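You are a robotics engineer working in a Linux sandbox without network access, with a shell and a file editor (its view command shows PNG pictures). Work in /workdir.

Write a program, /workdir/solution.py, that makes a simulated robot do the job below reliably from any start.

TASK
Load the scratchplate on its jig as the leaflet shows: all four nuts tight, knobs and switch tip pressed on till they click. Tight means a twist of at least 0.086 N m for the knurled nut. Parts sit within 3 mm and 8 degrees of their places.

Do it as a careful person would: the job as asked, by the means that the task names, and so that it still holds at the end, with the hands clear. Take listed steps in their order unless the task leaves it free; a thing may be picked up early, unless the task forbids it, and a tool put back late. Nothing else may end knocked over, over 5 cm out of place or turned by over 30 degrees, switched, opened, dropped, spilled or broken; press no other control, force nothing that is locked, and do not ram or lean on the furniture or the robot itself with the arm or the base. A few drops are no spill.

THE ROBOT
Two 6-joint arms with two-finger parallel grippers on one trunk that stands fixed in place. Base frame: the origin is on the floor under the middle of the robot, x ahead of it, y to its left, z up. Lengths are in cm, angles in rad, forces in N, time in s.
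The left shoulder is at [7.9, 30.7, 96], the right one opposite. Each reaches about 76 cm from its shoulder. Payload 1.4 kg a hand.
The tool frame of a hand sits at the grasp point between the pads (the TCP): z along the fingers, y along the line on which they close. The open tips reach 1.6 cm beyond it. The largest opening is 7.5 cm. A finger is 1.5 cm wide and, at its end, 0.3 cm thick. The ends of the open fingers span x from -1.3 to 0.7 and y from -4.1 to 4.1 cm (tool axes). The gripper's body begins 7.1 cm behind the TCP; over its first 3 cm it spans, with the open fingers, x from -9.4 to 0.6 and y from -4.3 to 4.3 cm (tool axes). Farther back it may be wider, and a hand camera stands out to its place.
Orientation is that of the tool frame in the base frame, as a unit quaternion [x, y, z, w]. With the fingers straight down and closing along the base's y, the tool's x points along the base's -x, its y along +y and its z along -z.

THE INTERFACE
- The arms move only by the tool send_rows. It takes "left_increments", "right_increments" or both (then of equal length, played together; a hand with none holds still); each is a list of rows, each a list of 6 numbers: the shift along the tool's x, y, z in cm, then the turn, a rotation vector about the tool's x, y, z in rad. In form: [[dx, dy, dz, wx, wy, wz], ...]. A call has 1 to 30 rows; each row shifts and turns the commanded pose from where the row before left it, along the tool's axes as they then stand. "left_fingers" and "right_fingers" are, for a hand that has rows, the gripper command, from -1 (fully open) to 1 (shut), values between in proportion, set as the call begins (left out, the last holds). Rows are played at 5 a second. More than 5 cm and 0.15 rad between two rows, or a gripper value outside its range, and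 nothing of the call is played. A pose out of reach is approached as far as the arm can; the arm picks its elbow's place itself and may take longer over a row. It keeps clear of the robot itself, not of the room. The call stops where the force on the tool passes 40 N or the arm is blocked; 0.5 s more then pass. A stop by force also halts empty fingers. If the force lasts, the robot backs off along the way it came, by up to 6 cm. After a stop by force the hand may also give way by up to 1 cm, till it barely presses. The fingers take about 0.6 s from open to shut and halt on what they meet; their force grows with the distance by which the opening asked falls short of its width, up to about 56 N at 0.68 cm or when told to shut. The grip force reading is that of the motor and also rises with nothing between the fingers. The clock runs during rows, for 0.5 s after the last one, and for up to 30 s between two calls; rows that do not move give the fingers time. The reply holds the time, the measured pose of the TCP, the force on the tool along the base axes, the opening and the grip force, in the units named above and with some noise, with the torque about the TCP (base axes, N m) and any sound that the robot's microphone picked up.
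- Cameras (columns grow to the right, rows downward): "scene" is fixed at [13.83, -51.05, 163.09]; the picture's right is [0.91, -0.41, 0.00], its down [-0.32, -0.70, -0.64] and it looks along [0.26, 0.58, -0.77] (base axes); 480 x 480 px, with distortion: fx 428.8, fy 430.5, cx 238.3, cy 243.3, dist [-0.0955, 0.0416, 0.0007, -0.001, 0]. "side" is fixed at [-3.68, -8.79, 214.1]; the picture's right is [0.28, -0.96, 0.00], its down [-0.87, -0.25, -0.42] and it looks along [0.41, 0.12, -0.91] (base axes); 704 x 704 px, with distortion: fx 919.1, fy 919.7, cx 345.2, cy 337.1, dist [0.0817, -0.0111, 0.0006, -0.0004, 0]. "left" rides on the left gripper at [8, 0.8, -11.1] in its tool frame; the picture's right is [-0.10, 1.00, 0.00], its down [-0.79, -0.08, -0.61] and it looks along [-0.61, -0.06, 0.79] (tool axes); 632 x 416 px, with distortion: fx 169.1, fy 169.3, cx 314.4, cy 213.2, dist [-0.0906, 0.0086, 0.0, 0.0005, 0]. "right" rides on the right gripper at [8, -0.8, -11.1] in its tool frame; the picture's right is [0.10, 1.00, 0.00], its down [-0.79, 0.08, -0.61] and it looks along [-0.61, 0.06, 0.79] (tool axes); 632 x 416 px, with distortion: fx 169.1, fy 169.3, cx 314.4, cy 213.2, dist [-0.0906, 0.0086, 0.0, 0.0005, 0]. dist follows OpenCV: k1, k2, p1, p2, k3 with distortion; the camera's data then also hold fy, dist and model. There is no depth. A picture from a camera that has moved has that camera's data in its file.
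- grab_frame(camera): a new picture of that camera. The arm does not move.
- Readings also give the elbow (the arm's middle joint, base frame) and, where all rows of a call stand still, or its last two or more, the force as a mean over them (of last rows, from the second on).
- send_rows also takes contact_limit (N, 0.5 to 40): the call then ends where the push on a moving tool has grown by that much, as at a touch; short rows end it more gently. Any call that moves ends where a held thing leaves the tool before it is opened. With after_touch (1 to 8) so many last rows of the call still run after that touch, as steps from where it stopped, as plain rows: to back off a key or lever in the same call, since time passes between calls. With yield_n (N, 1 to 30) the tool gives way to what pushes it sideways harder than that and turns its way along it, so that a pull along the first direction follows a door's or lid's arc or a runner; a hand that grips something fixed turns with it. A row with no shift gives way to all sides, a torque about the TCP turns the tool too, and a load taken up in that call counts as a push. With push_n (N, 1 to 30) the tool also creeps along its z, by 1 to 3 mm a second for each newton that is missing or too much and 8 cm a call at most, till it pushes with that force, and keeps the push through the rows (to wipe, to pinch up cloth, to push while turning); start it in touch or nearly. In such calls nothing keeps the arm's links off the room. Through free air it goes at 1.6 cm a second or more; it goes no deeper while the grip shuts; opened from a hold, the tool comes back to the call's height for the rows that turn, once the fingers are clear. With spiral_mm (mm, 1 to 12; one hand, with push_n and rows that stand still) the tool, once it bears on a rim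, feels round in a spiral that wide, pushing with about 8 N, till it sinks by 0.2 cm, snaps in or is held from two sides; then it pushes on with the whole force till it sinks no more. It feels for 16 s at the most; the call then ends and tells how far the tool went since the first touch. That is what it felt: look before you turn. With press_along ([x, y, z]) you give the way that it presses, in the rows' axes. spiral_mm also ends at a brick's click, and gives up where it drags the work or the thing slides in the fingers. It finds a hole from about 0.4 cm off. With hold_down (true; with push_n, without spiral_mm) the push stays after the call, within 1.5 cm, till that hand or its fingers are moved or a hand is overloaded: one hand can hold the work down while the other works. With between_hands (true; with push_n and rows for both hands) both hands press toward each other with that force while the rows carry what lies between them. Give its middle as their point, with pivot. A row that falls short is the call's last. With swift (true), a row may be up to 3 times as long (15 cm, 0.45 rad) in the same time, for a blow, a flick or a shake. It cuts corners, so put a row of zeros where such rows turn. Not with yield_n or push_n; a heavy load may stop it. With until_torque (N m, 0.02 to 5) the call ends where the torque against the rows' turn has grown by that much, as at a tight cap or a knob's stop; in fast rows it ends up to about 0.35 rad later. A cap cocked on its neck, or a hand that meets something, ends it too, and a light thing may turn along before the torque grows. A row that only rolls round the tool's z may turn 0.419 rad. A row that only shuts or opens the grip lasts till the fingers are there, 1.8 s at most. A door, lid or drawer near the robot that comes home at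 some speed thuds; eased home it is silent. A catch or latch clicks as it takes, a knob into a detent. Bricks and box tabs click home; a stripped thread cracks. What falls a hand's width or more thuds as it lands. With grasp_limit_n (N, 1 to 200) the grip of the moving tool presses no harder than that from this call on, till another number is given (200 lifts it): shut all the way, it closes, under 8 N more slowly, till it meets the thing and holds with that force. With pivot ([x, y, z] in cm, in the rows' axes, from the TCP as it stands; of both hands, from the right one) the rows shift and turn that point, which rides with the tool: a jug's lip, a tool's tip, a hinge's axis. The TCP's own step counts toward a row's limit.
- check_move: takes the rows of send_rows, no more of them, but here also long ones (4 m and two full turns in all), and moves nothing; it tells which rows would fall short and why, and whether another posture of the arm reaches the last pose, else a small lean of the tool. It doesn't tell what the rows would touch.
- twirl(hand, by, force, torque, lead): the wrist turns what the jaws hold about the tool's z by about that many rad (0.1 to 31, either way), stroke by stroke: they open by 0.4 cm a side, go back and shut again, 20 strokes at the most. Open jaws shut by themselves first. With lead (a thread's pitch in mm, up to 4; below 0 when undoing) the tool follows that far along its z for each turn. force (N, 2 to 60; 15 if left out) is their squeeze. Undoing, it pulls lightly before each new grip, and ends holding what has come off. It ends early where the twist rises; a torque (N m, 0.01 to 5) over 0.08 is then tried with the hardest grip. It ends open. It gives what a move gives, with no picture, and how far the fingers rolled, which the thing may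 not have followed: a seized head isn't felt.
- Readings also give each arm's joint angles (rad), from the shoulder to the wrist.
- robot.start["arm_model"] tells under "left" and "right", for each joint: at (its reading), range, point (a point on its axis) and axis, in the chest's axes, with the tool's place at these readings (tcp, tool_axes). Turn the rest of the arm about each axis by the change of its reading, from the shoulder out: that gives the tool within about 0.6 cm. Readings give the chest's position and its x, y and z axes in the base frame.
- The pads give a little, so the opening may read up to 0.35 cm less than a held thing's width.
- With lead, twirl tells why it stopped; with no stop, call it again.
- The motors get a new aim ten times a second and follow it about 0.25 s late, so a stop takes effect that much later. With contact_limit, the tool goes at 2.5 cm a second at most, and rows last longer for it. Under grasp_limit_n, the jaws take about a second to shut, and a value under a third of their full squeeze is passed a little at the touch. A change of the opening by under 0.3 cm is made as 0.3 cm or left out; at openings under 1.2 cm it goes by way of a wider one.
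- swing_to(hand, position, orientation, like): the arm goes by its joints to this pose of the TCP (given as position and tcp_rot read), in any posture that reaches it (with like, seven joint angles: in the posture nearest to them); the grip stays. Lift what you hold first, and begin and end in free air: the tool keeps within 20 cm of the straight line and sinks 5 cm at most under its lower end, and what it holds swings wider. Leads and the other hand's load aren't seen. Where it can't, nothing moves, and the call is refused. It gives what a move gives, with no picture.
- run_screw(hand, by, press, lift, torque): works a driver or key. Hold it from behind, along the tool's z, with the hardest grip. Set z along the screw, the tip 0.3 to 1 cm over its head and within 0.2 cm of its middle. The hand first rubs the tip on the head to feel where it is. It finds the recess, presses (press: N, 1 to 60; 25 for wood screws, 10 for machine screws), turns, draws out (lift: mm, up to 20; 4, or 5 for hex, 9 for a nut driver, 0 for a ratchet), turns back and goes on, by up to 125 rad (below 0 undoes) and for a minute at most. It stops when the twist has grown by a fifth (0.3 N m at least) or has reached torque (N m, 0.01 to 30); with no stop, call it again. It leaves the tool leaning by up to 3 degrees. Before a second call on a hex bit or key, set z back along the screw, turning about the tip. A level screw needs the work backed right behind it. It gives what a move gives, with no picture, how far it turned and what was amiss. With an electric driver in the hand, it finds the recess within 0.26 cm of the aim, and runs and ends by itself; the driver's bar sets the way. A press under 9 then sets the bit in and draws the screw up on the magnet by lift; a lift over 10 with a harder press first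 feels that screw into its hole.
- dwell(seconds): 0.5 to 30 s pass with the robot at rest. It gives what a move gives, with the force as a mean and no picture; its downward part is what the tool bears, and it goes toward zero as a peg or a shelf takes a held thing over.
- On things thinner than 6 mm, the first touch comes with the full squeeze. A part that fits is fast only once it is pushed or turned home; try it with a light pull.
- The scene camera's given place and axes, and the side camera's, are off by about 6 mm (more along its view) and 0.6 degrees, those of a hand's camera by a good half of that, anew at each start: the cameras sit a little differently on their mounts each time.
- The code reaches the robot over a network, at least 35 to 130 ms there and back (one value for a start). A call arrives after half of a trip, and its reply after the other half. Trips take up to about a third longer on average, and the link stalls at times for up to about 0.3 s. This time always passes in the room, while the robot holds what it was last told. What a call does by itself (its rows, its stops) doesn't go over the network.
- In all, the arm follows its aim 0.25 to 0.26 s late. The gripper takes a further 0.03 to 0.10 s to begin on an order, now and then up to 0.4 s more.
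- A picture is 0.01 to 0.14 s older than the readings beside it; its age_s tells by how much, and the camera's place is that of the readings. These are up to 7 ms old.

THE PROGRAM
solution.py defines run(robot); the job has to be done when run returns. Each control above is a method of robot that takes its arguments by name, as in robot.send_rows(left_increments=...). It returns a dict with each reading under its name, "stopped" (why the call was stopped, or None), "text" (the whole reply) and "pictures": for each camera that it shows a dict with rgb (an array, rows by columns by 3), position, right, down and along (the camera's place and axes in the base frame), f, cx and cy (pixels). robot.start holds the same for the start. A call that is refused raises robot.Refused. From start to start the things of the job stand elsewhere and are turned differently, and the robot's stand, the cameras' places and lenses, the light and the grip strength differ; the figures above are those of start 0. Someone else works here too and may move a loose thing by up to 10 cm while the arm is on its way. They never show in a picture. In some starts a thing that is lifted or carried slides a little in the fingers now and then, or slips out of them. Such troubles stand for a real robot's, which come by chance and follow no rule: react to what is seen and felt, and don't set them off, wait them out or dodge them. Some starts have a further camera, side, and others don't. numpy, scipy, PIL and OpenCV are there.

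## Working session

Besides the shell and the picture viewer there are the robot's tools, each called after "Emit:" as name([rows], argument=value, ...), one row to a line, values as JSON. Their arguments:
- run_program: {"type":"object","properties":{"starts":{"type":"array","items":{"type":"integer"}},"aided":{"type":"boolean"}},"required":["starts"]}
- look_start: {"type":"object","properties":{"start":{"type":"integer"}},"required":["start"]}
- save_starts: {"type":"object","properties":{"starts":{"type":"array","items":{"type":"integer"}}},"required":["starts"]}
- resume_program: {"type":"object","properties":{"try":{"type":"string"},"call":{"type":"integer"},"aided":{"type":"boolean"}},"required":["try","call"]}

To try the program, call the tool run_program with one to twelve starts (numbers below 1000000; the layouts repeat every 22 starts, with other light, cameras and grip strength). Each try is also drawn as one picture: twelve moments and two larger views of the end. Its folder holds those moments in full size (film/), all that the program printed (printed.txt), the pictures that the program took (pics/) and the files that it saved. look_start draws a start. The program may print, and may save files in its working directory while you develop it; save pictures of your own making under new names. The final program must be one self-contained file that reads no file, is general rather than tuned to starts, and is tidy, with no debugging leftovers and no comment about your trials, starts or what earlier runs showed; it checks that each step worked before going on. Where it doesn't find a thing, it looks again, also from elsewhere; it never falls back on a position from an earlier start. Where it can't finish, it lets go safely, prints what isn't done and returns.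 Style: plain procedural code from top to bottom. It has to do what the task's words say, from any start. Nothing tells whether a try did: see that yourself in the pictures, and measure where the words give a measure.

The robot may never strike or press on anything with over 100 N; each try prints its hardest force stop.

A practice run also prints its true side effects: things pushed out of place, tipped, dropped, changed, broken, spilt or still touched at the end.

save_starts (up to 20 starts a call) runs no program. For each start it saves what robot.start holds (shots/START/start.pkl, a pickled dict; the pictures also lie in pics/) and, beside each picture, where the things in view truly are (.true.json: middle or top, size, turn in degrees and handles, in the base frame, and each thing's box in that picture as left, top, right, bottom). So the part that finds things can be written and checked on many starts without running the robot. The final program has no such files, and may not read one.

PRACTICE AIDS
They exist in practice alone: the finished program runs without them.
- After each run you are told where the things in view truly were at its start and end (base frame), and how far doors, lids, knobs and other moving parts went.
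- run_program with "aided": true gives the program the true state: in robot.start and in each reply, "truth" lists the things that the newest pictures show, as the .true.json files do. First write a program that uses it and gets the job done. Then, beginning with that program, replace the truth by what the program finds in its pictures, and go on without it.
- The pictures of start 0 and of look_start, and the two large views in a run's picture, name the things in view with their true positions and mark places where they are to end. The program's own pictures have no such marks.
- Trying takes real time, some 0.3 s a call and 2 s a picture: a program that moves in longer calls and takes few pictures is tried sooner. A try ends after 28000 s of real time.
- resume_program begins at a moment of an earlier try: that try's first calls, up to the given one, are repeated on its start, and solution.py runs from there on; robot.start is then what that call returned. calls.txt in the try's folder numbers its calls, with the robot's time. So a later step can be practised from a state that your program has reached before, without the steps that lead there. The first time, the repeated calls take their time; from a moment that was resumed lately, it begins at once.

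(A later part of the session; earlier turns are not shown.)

View /workdir/v/side0.png

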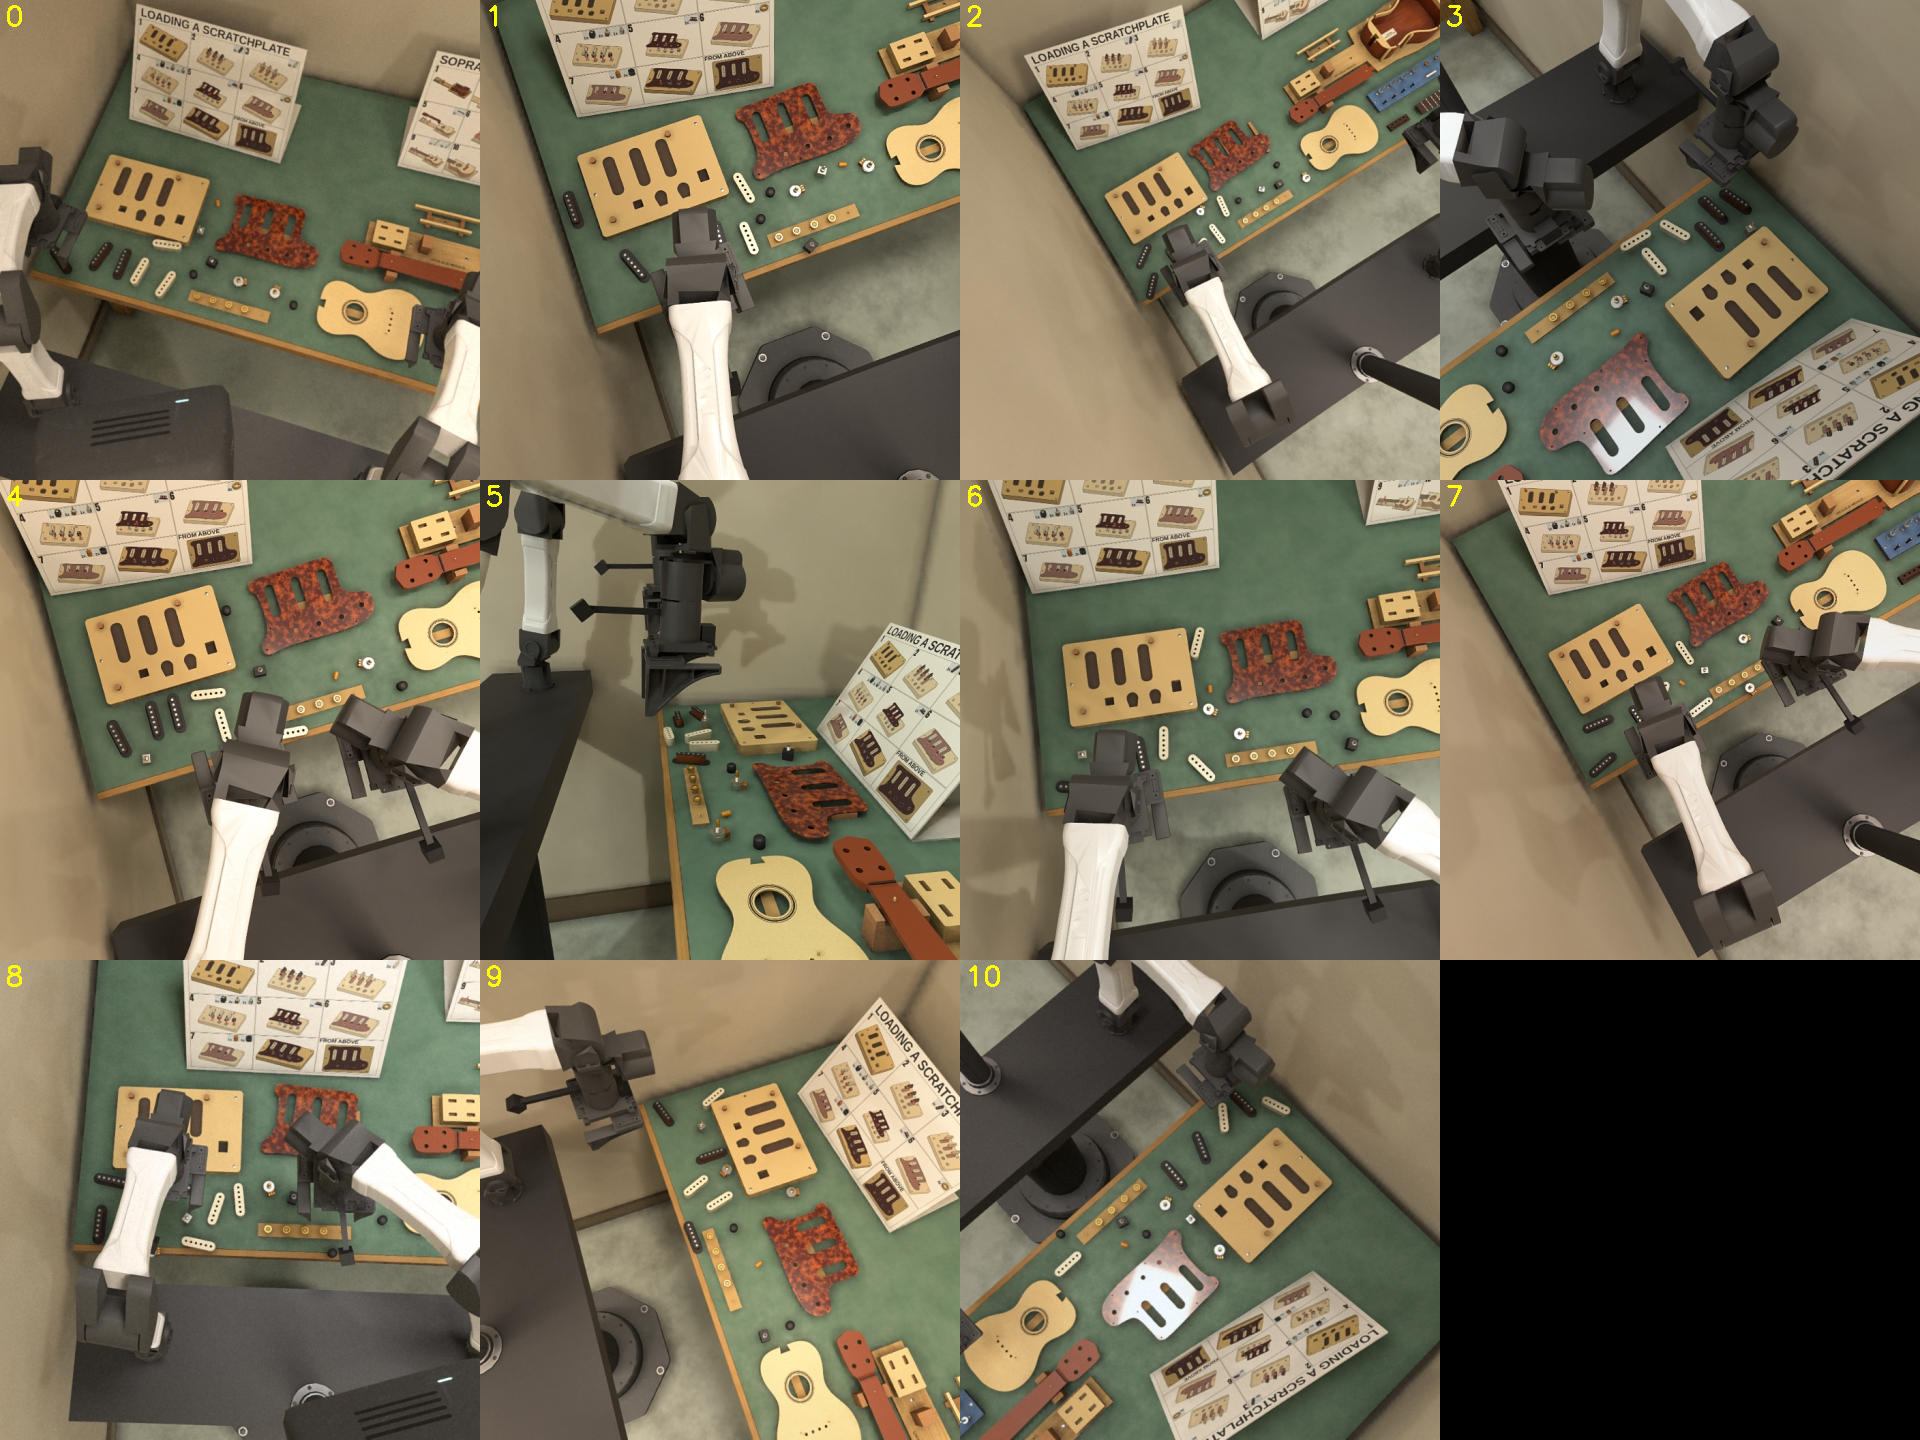

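View /workdir/v/side1.png

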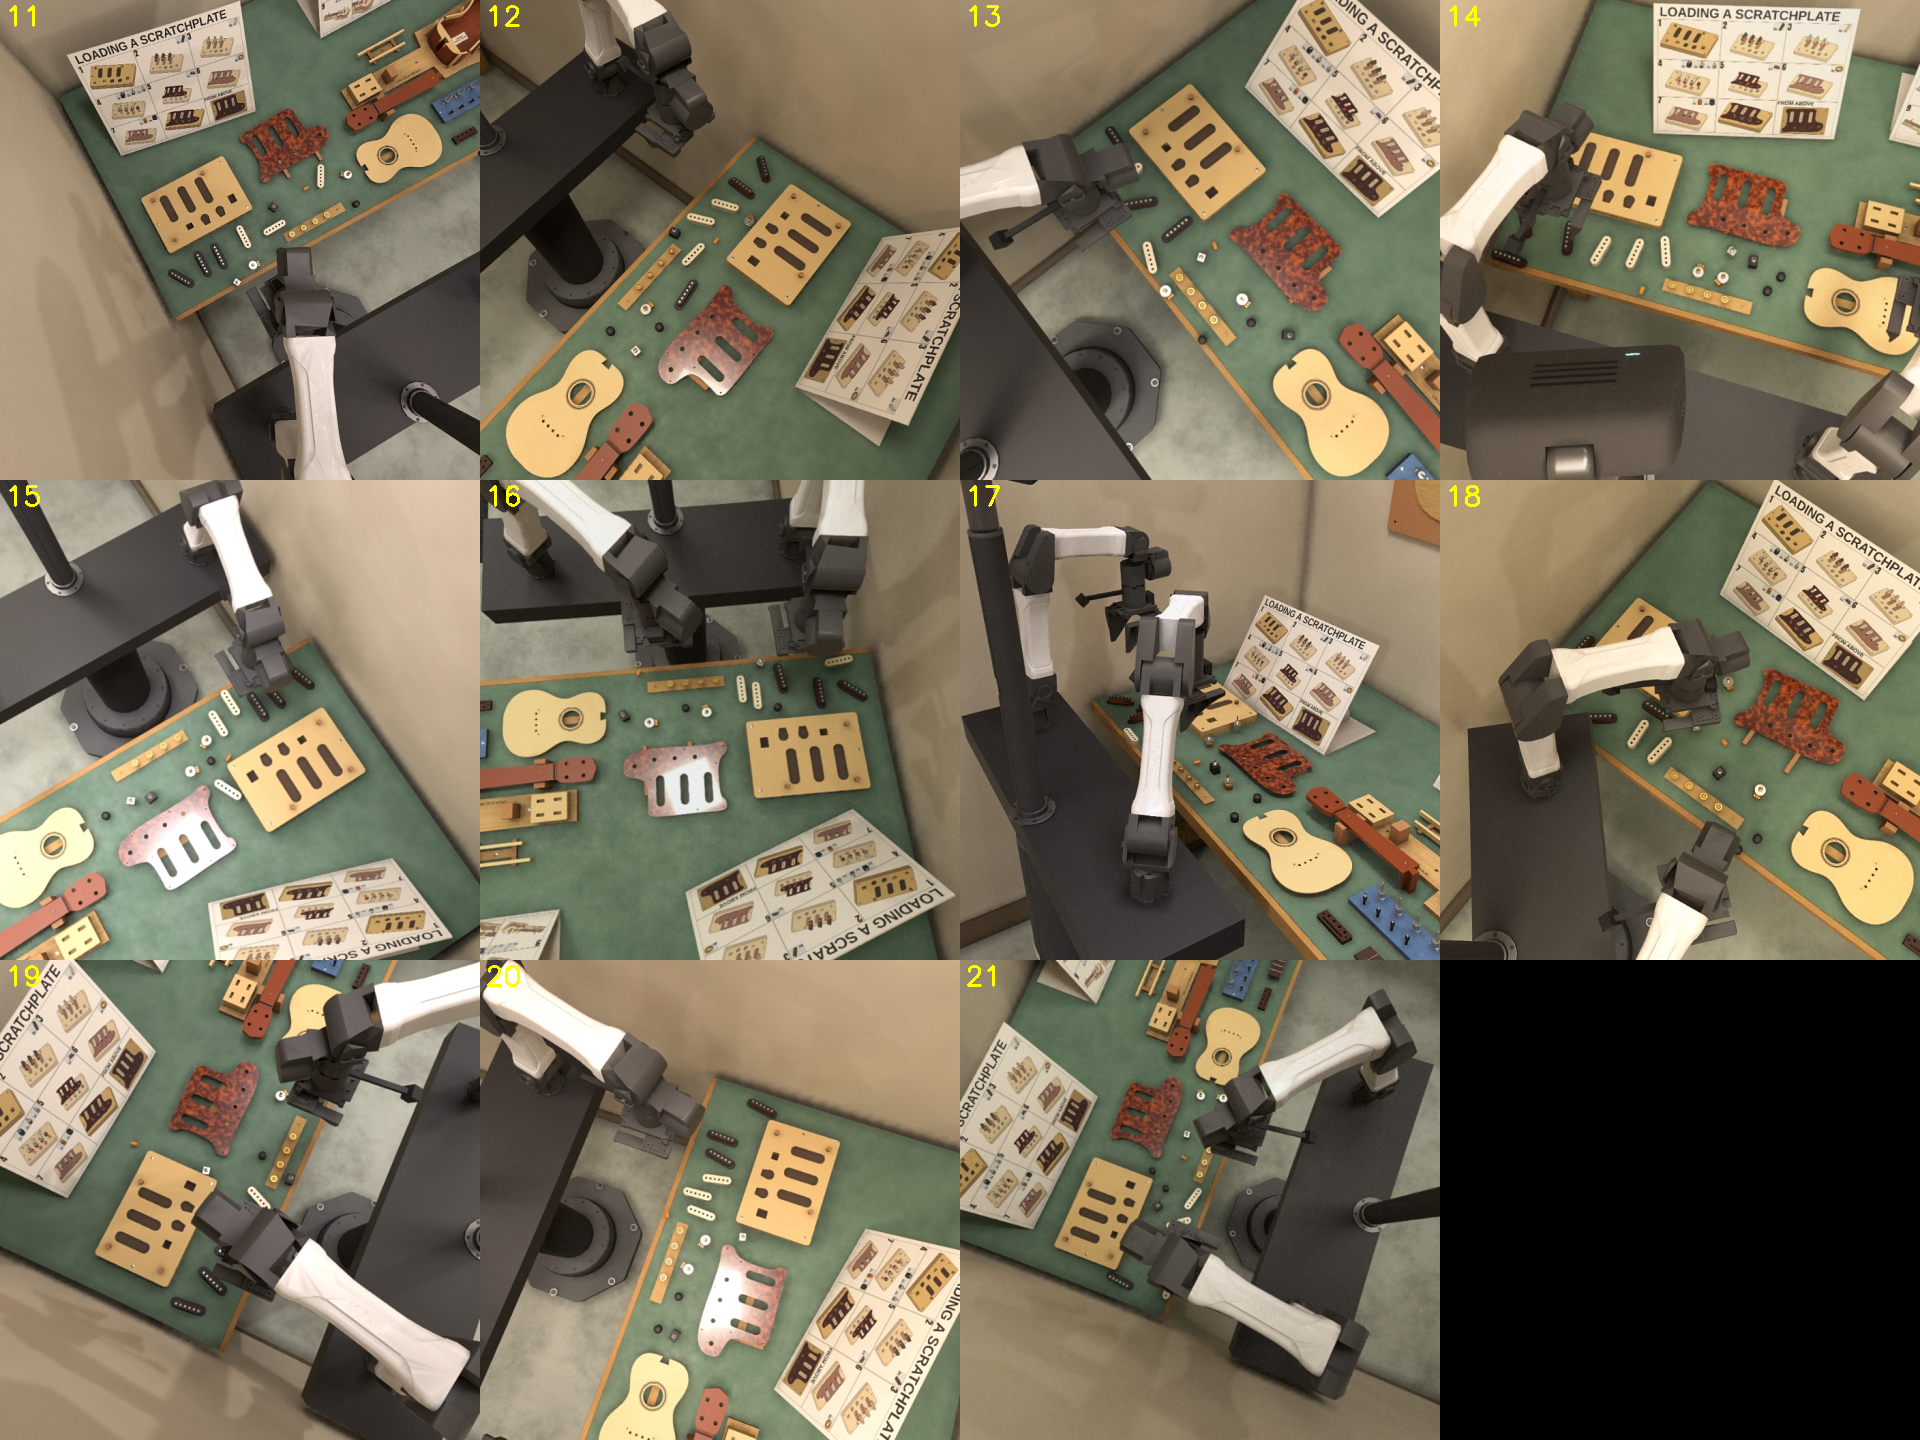

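```bash
cd /workdir; python3 - <<'E'
import json,glob,collections
names=collections.defaultdict(list)
for s in range(22):
    T={}
    for f in glob.glob(f'shots/{s}/pics/*.true.json'):
        d=json.load(open(f))
        for k,v in d.items():
            if isinstance(v,list):
                for x in v: T[(x['name'],tuple(x.get('centre',x.get('top'))))]=x
    for (n,c),x in T.items(): names[n].append((s,x))
    print(s,len(T),[ (x['centre'],x['yaw']) for x in T.values() if 'scratch' in x['name']], sorted([x['centre'][:2] for x in T.values() if 'nut' in x['name']])[:1])
import numpy as np
for n,l in names.items():
    C=np.array([x['centre'] for s,x in l])
    print(n,len(l),C.min(0),C.max(0),set(tuple(x['size']) for s,x in l),set(x['tilt'] for s,x in l),set(k for s,x in l for k in x))
    print('   yaws',sorted(int(x['yaw']) for s,x in l))
E
```

```text
0 16 [([59.8, 1.2, 75.3], -90.0)] [[39.1, 2.2]]
1 16 [([64.8, -8.8, 75.3], -90.0)] [[44.1, -7.8]]
2 16 [([65.8, -4.9, 75.3], -87.0)] [[44.1, -7.8]]
3 16 [([54.8, -8.8, 75.3], -90.0)] [[34.1, -7.8]]
4 16 [([64.8, -8.8, 75.3], -90.0)] [[44.1, -7.8]]
5 16 [([59.8, -8.8, 75.3], -90.0)] [[39.1, -7.8]]
6 16 [([64.0, -8.9, 75.3], -90.0)] [[44.1, -7.8]]
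7 16 [([59.8, -3.8, 75.3], -90.0)] [[39.1, -2.8]]
8 16 [([52.1, -2.6, 75.3], -97.0)] [[29.1, -2.8]]
9 16 [([64.8, -3.8, 75.3], -90.0)] [[44.1, -2.8]]
10 16 [([54.8, -3.8, 75.3], -90.0)] [[34.1, -2.8]]
11 16 [([69.2, -8.7, 75.3], -89.0)] [[44.1, -7.8]]
12 16 [([66.3, -2.5, 75.3], -94.0)] [[44.1, -2.8]]
13 16 [([66.6, -7.7, 75.3], -88.0)] [[44.1, -7.8]]
14 16 [([56.5, -7.6, 75.3], -92.0)] [[34.1, -7.8]]
15 16 [([59.8, -8.8, 75.3], -90.0)] [[39.1, -7.8]]
16 16 [([57.5, -2.9, 75.3], -92.0)] [[34.1, -2.8]]
17 16 [([54.8, 1.2, 75.3], -90.0)] [[34.1, 2.2]]
18 16 [([61.2, 39.5, 75.3], -37.0)] [[32.2, 30.2]]
19 16 [([59.8, -8.8, 75.3], -90.0)] [[39.1, -7.8]]
20 16 [([62.9, -3.2, 75.3], -90.0)] [[44.1, -2.8]]
21 16 [([59.8, -8.8, 75.3], -90.0)] [[39.1, -7.8]]
single-coil pickup 66 [15.2  2.8 75. ] [64.  63.7 75. ] {(2.4, 8.3, 1.9)} {0} {'tilt', 'size', 'box', 'centre', 'yaw', 'foot_top_z', 'name'}
   yaws [-165, -160, -145, -134, -133, -130, -113, -104, -102, -101, -98, -95, -94, -93, -93, -92, -92, -92, -91, -90, -90, -90, -90, -90, -90, -90, -89, -89, -89, -89, -89, -89, -87, -86, -84, -84, -83, -79, -79, -69, -59, -39, -37, -13, -11, -7, -3, 2, 2, 7, 11, 49, 60, 71, 72, 83, 83, 88, 94, 96, 102, 108, 118, 134, 174, 176]
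pickup cap 66 [  9.6 -13.9  74.9] [70.3 52.9 74.9] {(1.8, 7.0, 1.8)} {0} {'tilt', 'size', 'box', 'centre', 'yaw', 'foot_top_z', 'name'}
   yaws [-175, -175, -173, -161, -146, -143, -128, -114, -106, -101, -99, -98, -96, -95, -93, -92, -91, -90, -90, -90, -89, -88, -87, -87, -85, -83, -82, -80, -79, -78, -76, -70, -69, -68, -66, -65, -50, -40, -24, -15, -11, -10, -2, 1, 7, 7, 39, 58, 68, 75, 82, 87, 90, 90, 91, 99, 108, 109, 111, 115, 127, 127, 174, 174, 177, 180]
toggle switch 22 [ 30.6 -13.8  76.5] [58.5 40.3 76.5] {(1.8, 1.6, 5.0)} {0} {'tilt', 'size', 'box', 'centre', 'yaw', 'foot_top_z', 'name'}
   yaws [-130, -130, -110, -103, -81, -78, -38, -31, -28, -9, -2, -1, 19, 29, 32, 54, 57, 63, 90, 92, 103, 170]
potentiometer 44 [ 23.8 -20.3  75.8] [66.4 49.8 75.8] {(2.4, 3.1, 3.7)} {0} {'tilt', 'size', 'box', 'centre', 'yaw', 'foot_top_z', 'name'}
   yaws [-162, -159, -136, -122, -106, -79, -77, -67, -61, -38, -32, -30, -25, -21, -21, -13, -13, -13, 3, 4, 4, 7, 8, 18, 20, 27, 28, 34, 50, 70, 76, 77, 79, 82, 91, 111, 113, 143, 154, 158, 166, 167, 177, 179]
output jack 22 [ 35.6 -20.7  75.5] [60.7 29.4 75.5] {(1.9, 2.4, 3.1)} {0} {'tilt', 'size', 'box', 'centre', 'yaw', 'foot_top_z', 'name'}
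   yaws [-174, -172, -152, -134, -117, -116, -76, -75, -63, -61, -15, -8, -3, 0, 72, 98, 115, 118, 149, 163, 170, 175]
tortoiseshell scratchplate 22 [52.1 -8.9 75.3] [69.2 39.5 75.3] {(24.6, 16.3, 0.2)} {0} {'tilt', 'size', 'box', 'centre', 'yaw', 'foot_top_z', 'name'}
   yaws [-97, -94, -92, -92, -90, -90, -90, -90, -90, -90, -90, -90, -90, -90, -90, -90, -90, -90, -89, -88, -87, -37]
knurled nut 88 [29.1 -7.8 75.5] [44.1 30.2 75.5] {(1.6, 1.5, 0.4)} {0} {'tilt', 'size', 'box', 'centre', 'yaw', 'foot_top_z', 'name'}
   yaws [-90, -90, -90, -90, -90, -90, -90, -90, -90, -90, -90, -90, -90, -90, -90, -90, -90, -90, -90, -90, -90, -90, -90, -90, -90, -90, -90, -90, -90, -90, -90, -90, -90, -90, -90, -90, -90, -90, -90, -90, -90, -90, -90, -90, -90, -90, -90, -90, -90, -90, -90, -90, -90, -90, -90, -90, -90, -90, -90, -90, -90, -90, -90, -90, -90, -90, -90, -90, -90, -90, -90, -90, -90, -90, -90, -90, -90, -90, -90, -90, -90, -90, -90, -90, -45, -45, -45, -45]
dome knob 22 [ 24.7 -19.1  74.9] [68.1 23.1 74.9] {(1.9, 1.9, 1.8)} {0} {'tilt', 'size', 'box', 'centre', 'yaw', 'foot_top_z', 'name'}
   yaws [-177, -170, -165, -144, -99, -98, -79, -78, -75, -67, -59, -40, -9, -5, 1, 46, 61, 84, 101, 105, 129, 160]
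```

```bash
cd /workdir; python3 - <<'E'
import cv2
im=cv2.imread('shots/8/pics/000_left.png')
cv2.imwrite('v/a.png',cv2.resize(im,None,fx=2.2,fy=2.2,interpolation=cv2.INTER_CUBIC))
E
cat > solution.py <<'E'
import numpy as np, pickle, time
from scipy.spatial.transform import Rotation as Rot

def run(robot):
    st=robot.start
    print([k for k in st], st.get('truth'))
    print([m for m in dir(robot) if not m.startswith('_')])
    cmd={h:(np.array(st[h+'_position']),Rot.from_quat(st[h+'_tcp_rot']).as_matrix()) for h in('left','right')}
    def move(h,p,R,n=None,**kw):
        p0,R0=cmd[h]
        rv=Rot.from_matrix(R0.T@R).as_rotvec()
        n=n or int(max(1,np.ceil(np.linalg.norm(p-p0)/3),np.ceil(np.linalg.norm(rv)/0.12)))
        rows=[];Rc=R0
        for i in range(n):
            rows.append([*(Rc.T@((p-p0)/n)),*(rv/n)]); Rc=Rc@Rot.from_rotvec(rv/n).as_matrix()
        t=time.time()
        r=robot.send_rows(**{h+'_increments':[[float(x) for x in w] for w in rows]},**kw)
        cmd[h]=(p,R)
        print('MOVE',p,round(time.time()-t,2),list(r.get('pictures',{})));print(r['text'])
        return r
    D=np.diag([-1.,1,-1])
    def ori(yaw,pitch=0): return Rot.from_euler('z',yaw).as_matrix()@Rot.from_euler('y',-pitch).as_matrix()@D
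    def pic(h):
        t=time.time(); r=robot.grab_frame(camera=h); print('PIC',round(time.time()-t,2),list(r),r['text'][:300])
    move('left',np.array([45,30,90.]),ori(0)); pic('left')
    move('left',np.array([55,32,82.]),ori(0)); pic('left')
    move('left',np.array([55,32,82.]),ori(0),n=3,left_fingers=1.0); pic('left')
    move('left',np.array([55,24,82.]),ori(0),left_fingers=-1.0); pic('left')
    move('left',np.array([60,30,92.]),ori(0,0.3)); pic('left')
    move('left',np.array([70,28,88.]),ori(0,0.5)); pic('left')
    move('left',np.array([58,15,88.]),ori(0)); 
    move('left',np.array([57,2,81.]),ori(0)); pic('left')
    move('left',np.array([48,14,83.]),ori(0)); pic('left')
    move('left',np.array([44,3,81.]),ori(0)); pic('left')
    move('left',np.array([38,8,79.]),ori(0)); pic('left'); pic('side'); pic('scene')
E
```

```text
(no output)
```

View /workdir/v/a.png

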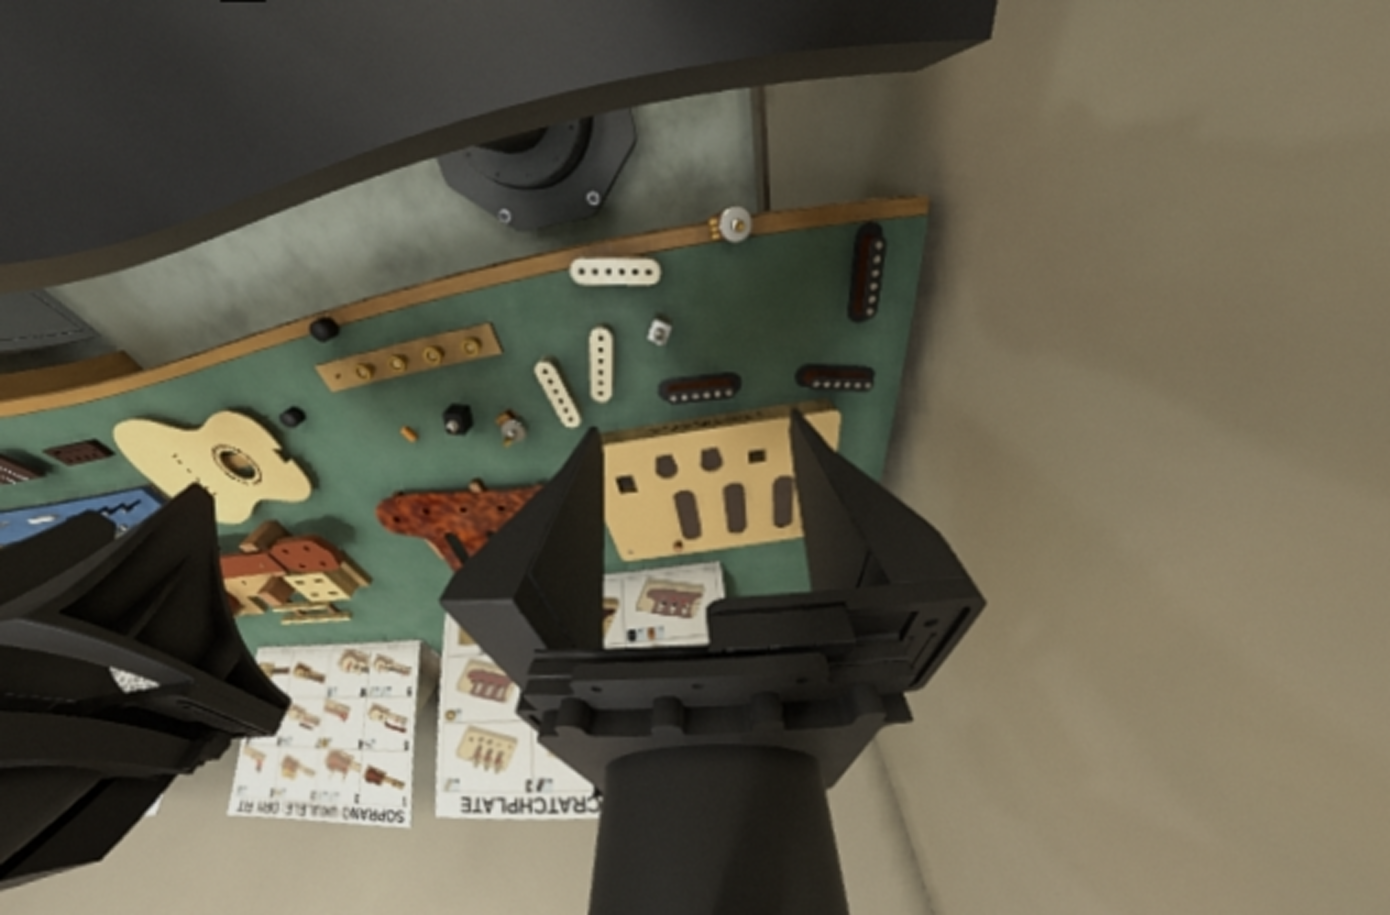

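Emit:
run_program(starts=[0], aided=true)

```text
start 0: the program ran to its end; ended at 15 s after 23 calls; force stops 0; side effects: none; picture: runs/003_start0/film.png
truly, at the start (base frame, cm): single-coil pickup middle [38.9, 47.7, 75.0], turned -37.0 degrees; pickup cap middle [41.1, 28.5, 74.9], turned -99.0 degrees; single-coil pickup middle [42.5, 39.0, 75.0], turned -104.0 degrees; pickup cap middle [39.8, 21.6, 74.9], turned 75.0 degrees; single-coil pickup middle [42.1, 33.4, 75.0], turned -90.0 degrees; pickup cap middle [49.3, 24.5, 74.9], turned 7.0 degrees; toggle switch middle [54.9, 17.8, 76.5], turned -1.0 degrees; potentiometer middle [45.4, 5.1, 75.8], turned 20.0 degrees; potentiometer middle [45.3, -3.5, 75.8], turned 79.0 degrees; output jack middle [48.1, 12.9, 75.5], turned 170.0 degrees; tortoiseshell scratchplate middle [59.8, 1.2, 75.3], turned -90.0 degrees; knurled nut middle [39.1, 13.6, 75.5], turned -90.0 degrees; knurled nut middle [39.1, 9.8, 75.5], turned -90.0 degrees; knurled nut middle [39.1, 6.0, 75.5], turned -90.0 degrees; knurled nut middle [39.1, 2.2, 75.5], turned -90.0 degrees; dome knob middle [43.5, -8.3, 74.9], turned -59.0 degrees
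truly, at the end (base frame, cm): single-coil pickup middle [38.9, 47.7, 75.0], turned -37.0 degrees; pickup cap middle [41.1, 28.5, 74.9], turned -99.0 degrees; single-coil pickup middle [42.5, 39.0, 75.0], turned -104.0 degrees; pickup cap middle [39.8, 21.6, 74.9], turned 75.0 degrees; single-coil pickup middle [42.1, 33.4, 75.0], turned -90.0 degrees; pickup cap middle [49.3, 24.5, 74.9], turned 7.0 degrees; toggle switch middle [54.9, 17.8, 76.5], turned -1.0 degrees; potentiometer middle [45.4, 5.1, 75.8], turned 20.0 degrees; potentiometer middle [45.3, -3.5, 75.8], turned 79.0 degrees; output jack middle [48.1, 12.9, 75.5], turned 170.0 degrees; tortoiseshell scratchplate middle [59.8, 1.2, 75.3], turned -90.0 degrees; knurled nut middle [39.1, 13.6, 75.5], turned -90.0 degrees; knurled nut middle [39.1, 9.8, 75.5], turned -90.0 degrees; knurled nut middle [39.1, 6.0, 75.5], turned -90.0 degrees; knurled nut middle [39.1, 2.2, 75.5], turned -90.0 degrees; dome knob middle [43.5, -8.3, 74.9], turned -59.0 degrees
.524, 0.0]
chest position: [-0.0, 0.01, 96.01]
chest axes: [[1.0, 0.0, 0.0], [0.0, 1.0, 0.0], [0.0, 0.0, 1.0]]
stops so far: 1
stopped in row 6 (left hand): the arm was blocked; the commanded pose is now the measured one
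PIC 1.61 ['stopped', 'text', 'taken', 'truth', 'pictures'] taken
MOVE [44.  3. 81.] 1.83 []
time_s: 14.3
left_position: [54.32, 14.43, 82.59]
left_tcp_rot: [0.003, 0.998, 0.007, 0.064]
left_ft_force: [-0.2, -0.3, -0.3]
left_wrist_torque: [0.01, 0.05, -0.04]
left_gripper_width: 7.51
left_finger_force: 0.1
left_joint angles: [0.304, 1.463, 0.0, 0.019, 1.543, 1.621, 0.293]
left_elbow: [33.01, 21.58, 98.79]
left hand out of reach, approached as far as the arm can: row 2 (row 2: joint 3, 4 at its end (1 is at the shoulder); short by 2.0 cm and 0.017 rad)
right_position: [31.42, -35.57, 96.73]
right_tcp_rot: [0.003, 1.0, -0.003, 0.001]
right_ft_force: [0.3, -0.3, 0.2]
right_wrist_torque: [0.0, 0.01, -0.02]
right_gripper_width: 7.51
right_finger_force: 0.1
right_joint angles: [-0.182, 0.119, 0.0, 1.751, 1.271, 1.578, -0.175]
right_elbow: [11.02, -30.89, 122.2]
left joints allow a turn about the tool's z of: [0.698, 0.0]
chest position: [-0.0, 0.01, 96.01]
chest axes: [[1.0, 0.0, 0.0], [0.0, 1.0, 0.0], [0.0, 0.0, 1.0]]
stops so far: 1
PIC 1.59 ['stopped', 'text', 'taken', 'truth', 'pictures'] taken
MOVE [38.  8. 79.] 1.09 []
time_s: 15.1
left_position: [54.28, 14.45, 82.49]
left_tcp_rot: [0.003, 0.998, 0.007, 0.063]
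left_ft_force: [0.3, 0.7, 1.1]
left_wrist_torque: [-0.01, 0.05, -0.04]
left_gripper_width: 7.51
left_finger_force: 0.1
left_joint angles: [0.302, 1.464, 0.0, 0.019, 1.543, 1.621, 0.293]
left_elbow: [33.01, 21.58, 98.79]
left hand out of reach, approached as far as the arm can: row 1 (row 1: joint 3, 4 at its end (1 is at the shoulder); short by 2.7 cm and 0.0 rad)
right_position: [31.42, -35.57, 96.73]
right_tcp_rot: [0.003, 1.0, -0.003, 0.001]
right_ft_force: [0.6, 0.1, -0.7]
right_wrist_torque: [-0.02, -0.01, -0.02]
right_gripper_width: 7.51
right_finger_force: 0.1
right_joint angles: [-0.182, 0.119, 0.0, 1.751, 1.271, 1.578, -0.175]
right_elbow: [11.02, -30.89, 122.2]
left joints allow a turn about the tool's z of: [0.698, 0.0]
chest position: [-0.0, 0.01, 96.01]
chest axes: [[1.0, 0.0, 0.0], [0.0, 1.0, 0.0], [0.0, 0.0, 1.0]]
stops so far: 1
PIC 1.6 ['stopped', 'text', 'taken', 'truth', 'pictures'] taken
PIC 2.32 ['stopped', 'text', 'taken', 'truth', 'pictures'] taken
PIC 1.49 ['stopped', 'text', 'taken', 'truth', 'pictures'] taken
```

```bash
cd /workdir; ls runs/003_start0 runs/003_start0/pics runs/003_start0/film; grep -v -E "^(right|chest)" runs/003_start0/printed.txt | cut -c1-330 | head -120; cat runs/003_start0/calls.txt | head -8 | cut -c1-200
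```

```text
runs/003_start0:
calls.txt
film
film.png
pics
printed.txt
solution.py

runs/003_start0/film:
00_0s.png
01_0s.png
02_5s.png
03_5s.png
04_5s.png
05_11s.png
06_11s.png
07_15s.png
08_15s.png
09_15s.png
10_15s.png
11_15s.png

runs/003_start0/pics:
000_left.json
000_left.png
000_right.json
000_right.png
000_scene.json
000_scene.png
000_side.json
000_side.png
002_left.json
002_left.png
004_left.json
004_left.png
007_left.json
007_left.png
009_left.json
009_left.png
011_left.json
011_left.png
013_left.json
013_left.png
017_left.json
017_left.png
019_left.json
019_left.png
021_left.json
021_left.png
023_left.json
023_left.png
024_side.json
024_side.png
025_scene.json
025_scene.png
['stopped', 'text', 'time_s', 'left_position', 'left_tcp_rot', 'left_ft_force', 'left_wrist_torque', 'left_gripper_width', 'left_finger_force', 'left_joint angles', 'left_elbow', 'right_position', 'right_tcp_rot', 'right_ft_force', 'right_wrist_torque', 'right_gripper_width', 'right_finger_force', 'right_joint angles', 'right_el
['Refused', 'start']
MOVE [45. 30. 90.] 2.67 []
time_s: 2.0
left_position: [44.88, 29.88, 89.97]
left_tcp_rot: [0.0, 1.0, 0.0, 0.002]
left_ft_force: [-6.6, 0.4, -0.3]
left_wrist_torque: [0.03, 0.0, -0.05]
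left_gripper_width: 7.51
left_finger_force: 0.1
left_joint angles: [0.003, 0.66, 0.0, 1.265, 1.213, 1.571, 0.002]
left_elbow: [24.21, 29.89, 116.89]
left joints allow a turn about the tool's z of: [2.094, -2.094]
PIC 1.72 ['stopped', 'text', 'taken', 'truth', 'pictures'] taken
MOVE [55. 32. 82.] 2.58 []
time_s: 3.6
left_position: [54.18, 31.66, 82.63]
left_tcp_rot: [-0.002, 1.0, 0.0, 0.002]
left_ft_force: [-2.1, -0.2, 2.3]
left_wrist_torque: [0.01, -0.06, 0.05]
left_gripper_width: 7.51
left_finger_force: 0.1
left_joint angles: [-0.031, 1.347, 0.0, 0.272, 1.518, 1.571, -0.028]
left_elbow: [33.71, 30.91, 101.9]
left hand out of reach, approached as far as the arm can: row 5 (row 5: joint 4 at its end (1 is at the shoulder); short by 1.0 cm and 0.0 rad)
left joints allow a turn about the tool's z of: [2.094, -2.094]
PIC 1.74 ['stopped', 'text', 'taken', 'truth', 'pictures'] taken
MOVE [55. 32. 82.] 2.37 []
time_s: 5.2
left_position: [54.21, 31.66, 82.66]
left_tcp_rot: [0.001, 1.0, 0.0, 0.004]
left_ft_force: [-1.7, 0.5, 0.4]
left_mean force: [-1.3, -0.26, 0.27]
left_wrist_torque: [-0.01, -0.02, 0.07]
left_gripper_width: 0.0
left_finger_force: 38.5
left_joint angles: [-0.031, 1.332, 0.0, 0.3, 1.501, 1.571, -0.033]
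left_elbow: [33.62, 30.89, 102.21]
left joints allow a turn about the tool's z of: [2.094, -2.094]
PIC 2.37 ['stopped', 'text', 'taken', 'truth', 'pictures'] taken
MOVE [55. 24. 82.] 2.24 []
time_s: 6.4
left_position: [54.06, 24.57, 82.52]
left_tcp_rot: [0.003, 1.0, -0.001, 0.004]
left_ft_force: [-1.2, 0.1, 0.6]
left_wrist_torque: [-0.01, -0.04, 0.0]
left_gripper_width: 7.51
left_finger_force: 0.0
left_joint angles: [0.103, 1.354, 0.0, 0.26, 1.518, 1.571, 0.098]
left_elbow: [33.6, 27.1, 101.69]
left hand out of reach, approached as far as the arm can: row 3 (row 3: joint 4 at its end (1 is at the shoulder); short by 0.9 cm and 0.0 rad)
left joints allow a turn about the tool's z of: [2.094, -1.92]
PIC 1.93 ['stopped', 'text', 'taken', 'truth', 'pictures'] taken
MOVE [60. 30. 92.] 2.31 []
time_s: 7.8
left_position: [57.37, 28.86, 89.73]
left_tcp_rot: [0.001, 0.994, -0.002, 0.111]
left_ft_force: [0.3, 0.4, -3.4]
left_wrist_torque: [0.03, 0.02, 0.03]
left_gripper_width: 7.51
left_finger_force: 0.0
left_joint angles: [0.021, 1.223, 0.0, 0.216, 1.477, 1.573, 0.019]
left_elbow: [32.79, 29.39, 105.0]
left hand out of reach, approached as far as the arm can: row 4 (row 4: the arm can't take that pose from this posture; short by 1.0 cm and 0.017 rad)
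left joints allow a turn about the tool's z of: [2.094, -2.094]
PIC 1.73 ['stopped', 'text', 'taken', 'truth', 'pictures'] taken
MOVE [70. 28. 88.] 1.6 []
time_s: 8.6
left_position: [57.9, 28.69, 89.44]
left_tcp_rot: [0.001, 0.993, -0.002, 0.121]
left_ft_force: [1.0, 0.1, 1.6]
left_wrist_torque: [-0.02, 0.01, 0.01]
left_gripper_width: 7.51
left_finger_force: 0.0
left_joint angles: [0.024, 1.246, 0.0, 0.185, 1.47, 1.573, 0.021]
left_elbow: [33.0, 29.39, 104.4]
left hand out of reach, approached as far as the arm can: row 1 (row 1: the arm can't take that pose from this posture; short by 2.0 cm and 0.035 rad)
left joints allow a turn about the tool's z of: [0.349, -0.175]
PIC 1.82 ['stopped', 'text', 'taken', 'truth', 'pictures'] taken
MOVE [58. 15. 88.] 1.43 []
time_s: 9.4
left_position: [56.55, 27.27, 89.68]
left_tcp_rot: [0.003, 0.995, -0.002, 0.097]
left_ft_force: [0.8, 0.1, 3.5]
left_wrist_torque: [0.0, -0.07, -0.06]
left_gripper_width: 7.51
left_finger_force: 0.2
left_joint angles: [0.052, 1.25, 0.0, 0.164, 1.534, 1.576, 0.047]
left_elbow: [32.98, 28.6, 104.3]
left hand out of reach, approached as far as the arm can: row 1 (row 1: joint 4 at its end (1 is at the shoulder); short by 0.9 cm and 0.035 rad)
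left joints allow a turn about the tool's z of: [0.175, -0.175]
MOVE [57.  2. 81.] 2.88 []
time_s: 11.0
left_position: [56.48, 15.31, 83.0]
left_tcp_rot: [0.004, 0.995, -0.003, 0.095]
left_ft_force: [0.2, -0.2, -1.0]
left_wrist_torque: [-0.06, 0.02, -0.02]
left_gripper_width: 7.51
left_finger_force: 0.1
left_joint angles: [0.276, 1.363, 0.0, 0.208, 1.386, 1.616, 0.264]
left_elbow: [32.79, 22.39, 101.4]
left hand out of reach, approached as far as the arm can: row 5 (row 5: the arm can't take that pose from this posture; short by 1.1 cm and 0.0 rad)
left joints allow a turn about the tool's z of: [0.0, -1.745]
PIC 2.37 ['stopped', 'text', 'taken', 'truth', 'pictures'] taken
MOVE [48. 14. 83.] 3.93 []
time_s: 13.3
left_position: [55.46, 18.19, 83.22]
left_tcp_rot: [0.001, 0.998, 0.007, 0.068]
left_ft_force: [1.8, -0.2, 0.6]
left_wrist_torque: [-0.01, -0.03, -0.03]
left_gripper_width: 7.51
left_finger_force: 0.0
left_joint angles: [0.23, 1.449, 0.0, 0.023, 1.541, 1.614, 0.223]
left_elbow: [33.49, 23.6, 99.2]
left joints allow a turn about the tool's z of: [0.524, 0.0]
stops so far: 1
stopped in row 6 (left hand): the arm was blocked; the commanded pose is now the measured one
PIC 1.61 ['stopped', 'text', 'taken', 'truth', 'pictures'] taken
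MOVE [44.  3. 81.] 1.83 []
time_s: 14.3
1 2.0 s send_rows
2 2.0 s grab_frame
3 3.6 s send_rows
4 3.6 s grab_frame
5 5.2 s send_rows
6 5.2 s grab_frame
7 6.4 s send_rows
8 6.5 s grab_frame
```

View /workdir/runs/003_start0/film.png

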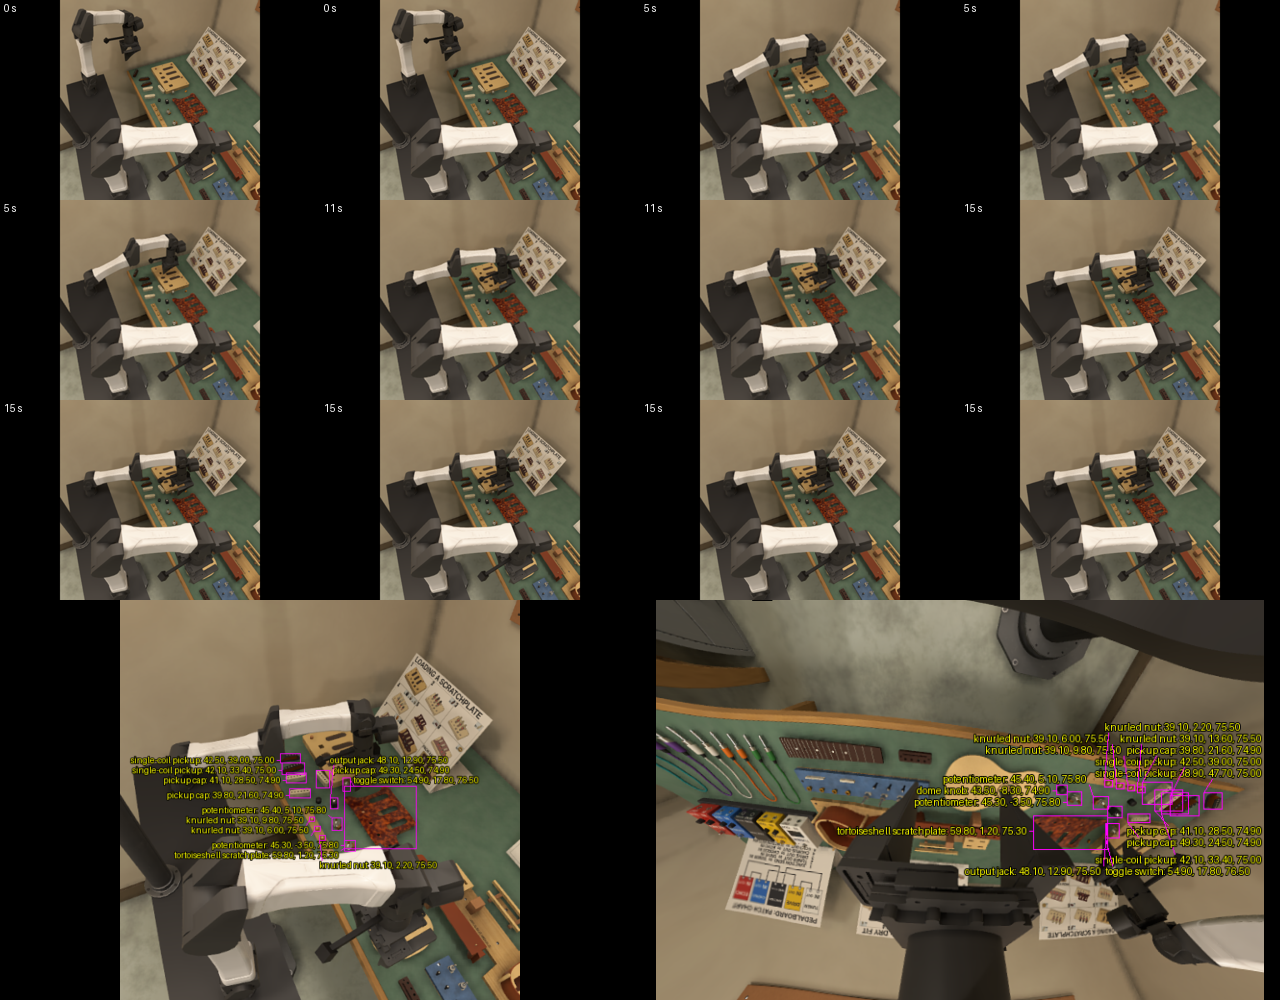

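```bash
cd /workdir; python3 - <<'E'
import cv2,numpy as np
a=[cv2.imread(f'runs/003_start0/pics/{n}_left.png')[90:330,150:480] for n in('004','007','009','017')]
a=[cv2.resize(x,None,fx=2.8,fy=2.8,interpolation=cv2.INTER_CUBIC) for x in a]
cv2.imwrite('v/a.png',np.vstack([np.hstack(a[:2]),np.hstack(a[2:])]))
E
head -1 runs/003_start0/printed.txt | cut -c600-1200 >/dev/null; python3 - <<'E'
s=open('/workdir/runs/003_start0/printed.txt').readline()
import re
print(re.findall(r"'name': '([^']*)'",s)); print(len(s))
E
```

```text
['single-coil pickup', 'pickup cap', 'single-coil pickup', 'pickup cap', 'single-coil pickup', 'pickup cap', 'toggle switch', 'potentiometer', 'potentiometer', 'output jack', 'tortoiseshell scratchplate', 'knurled nut', 'knurled nut', 'knurled nut', 'knurled nut', 'dome knob']
2560
```

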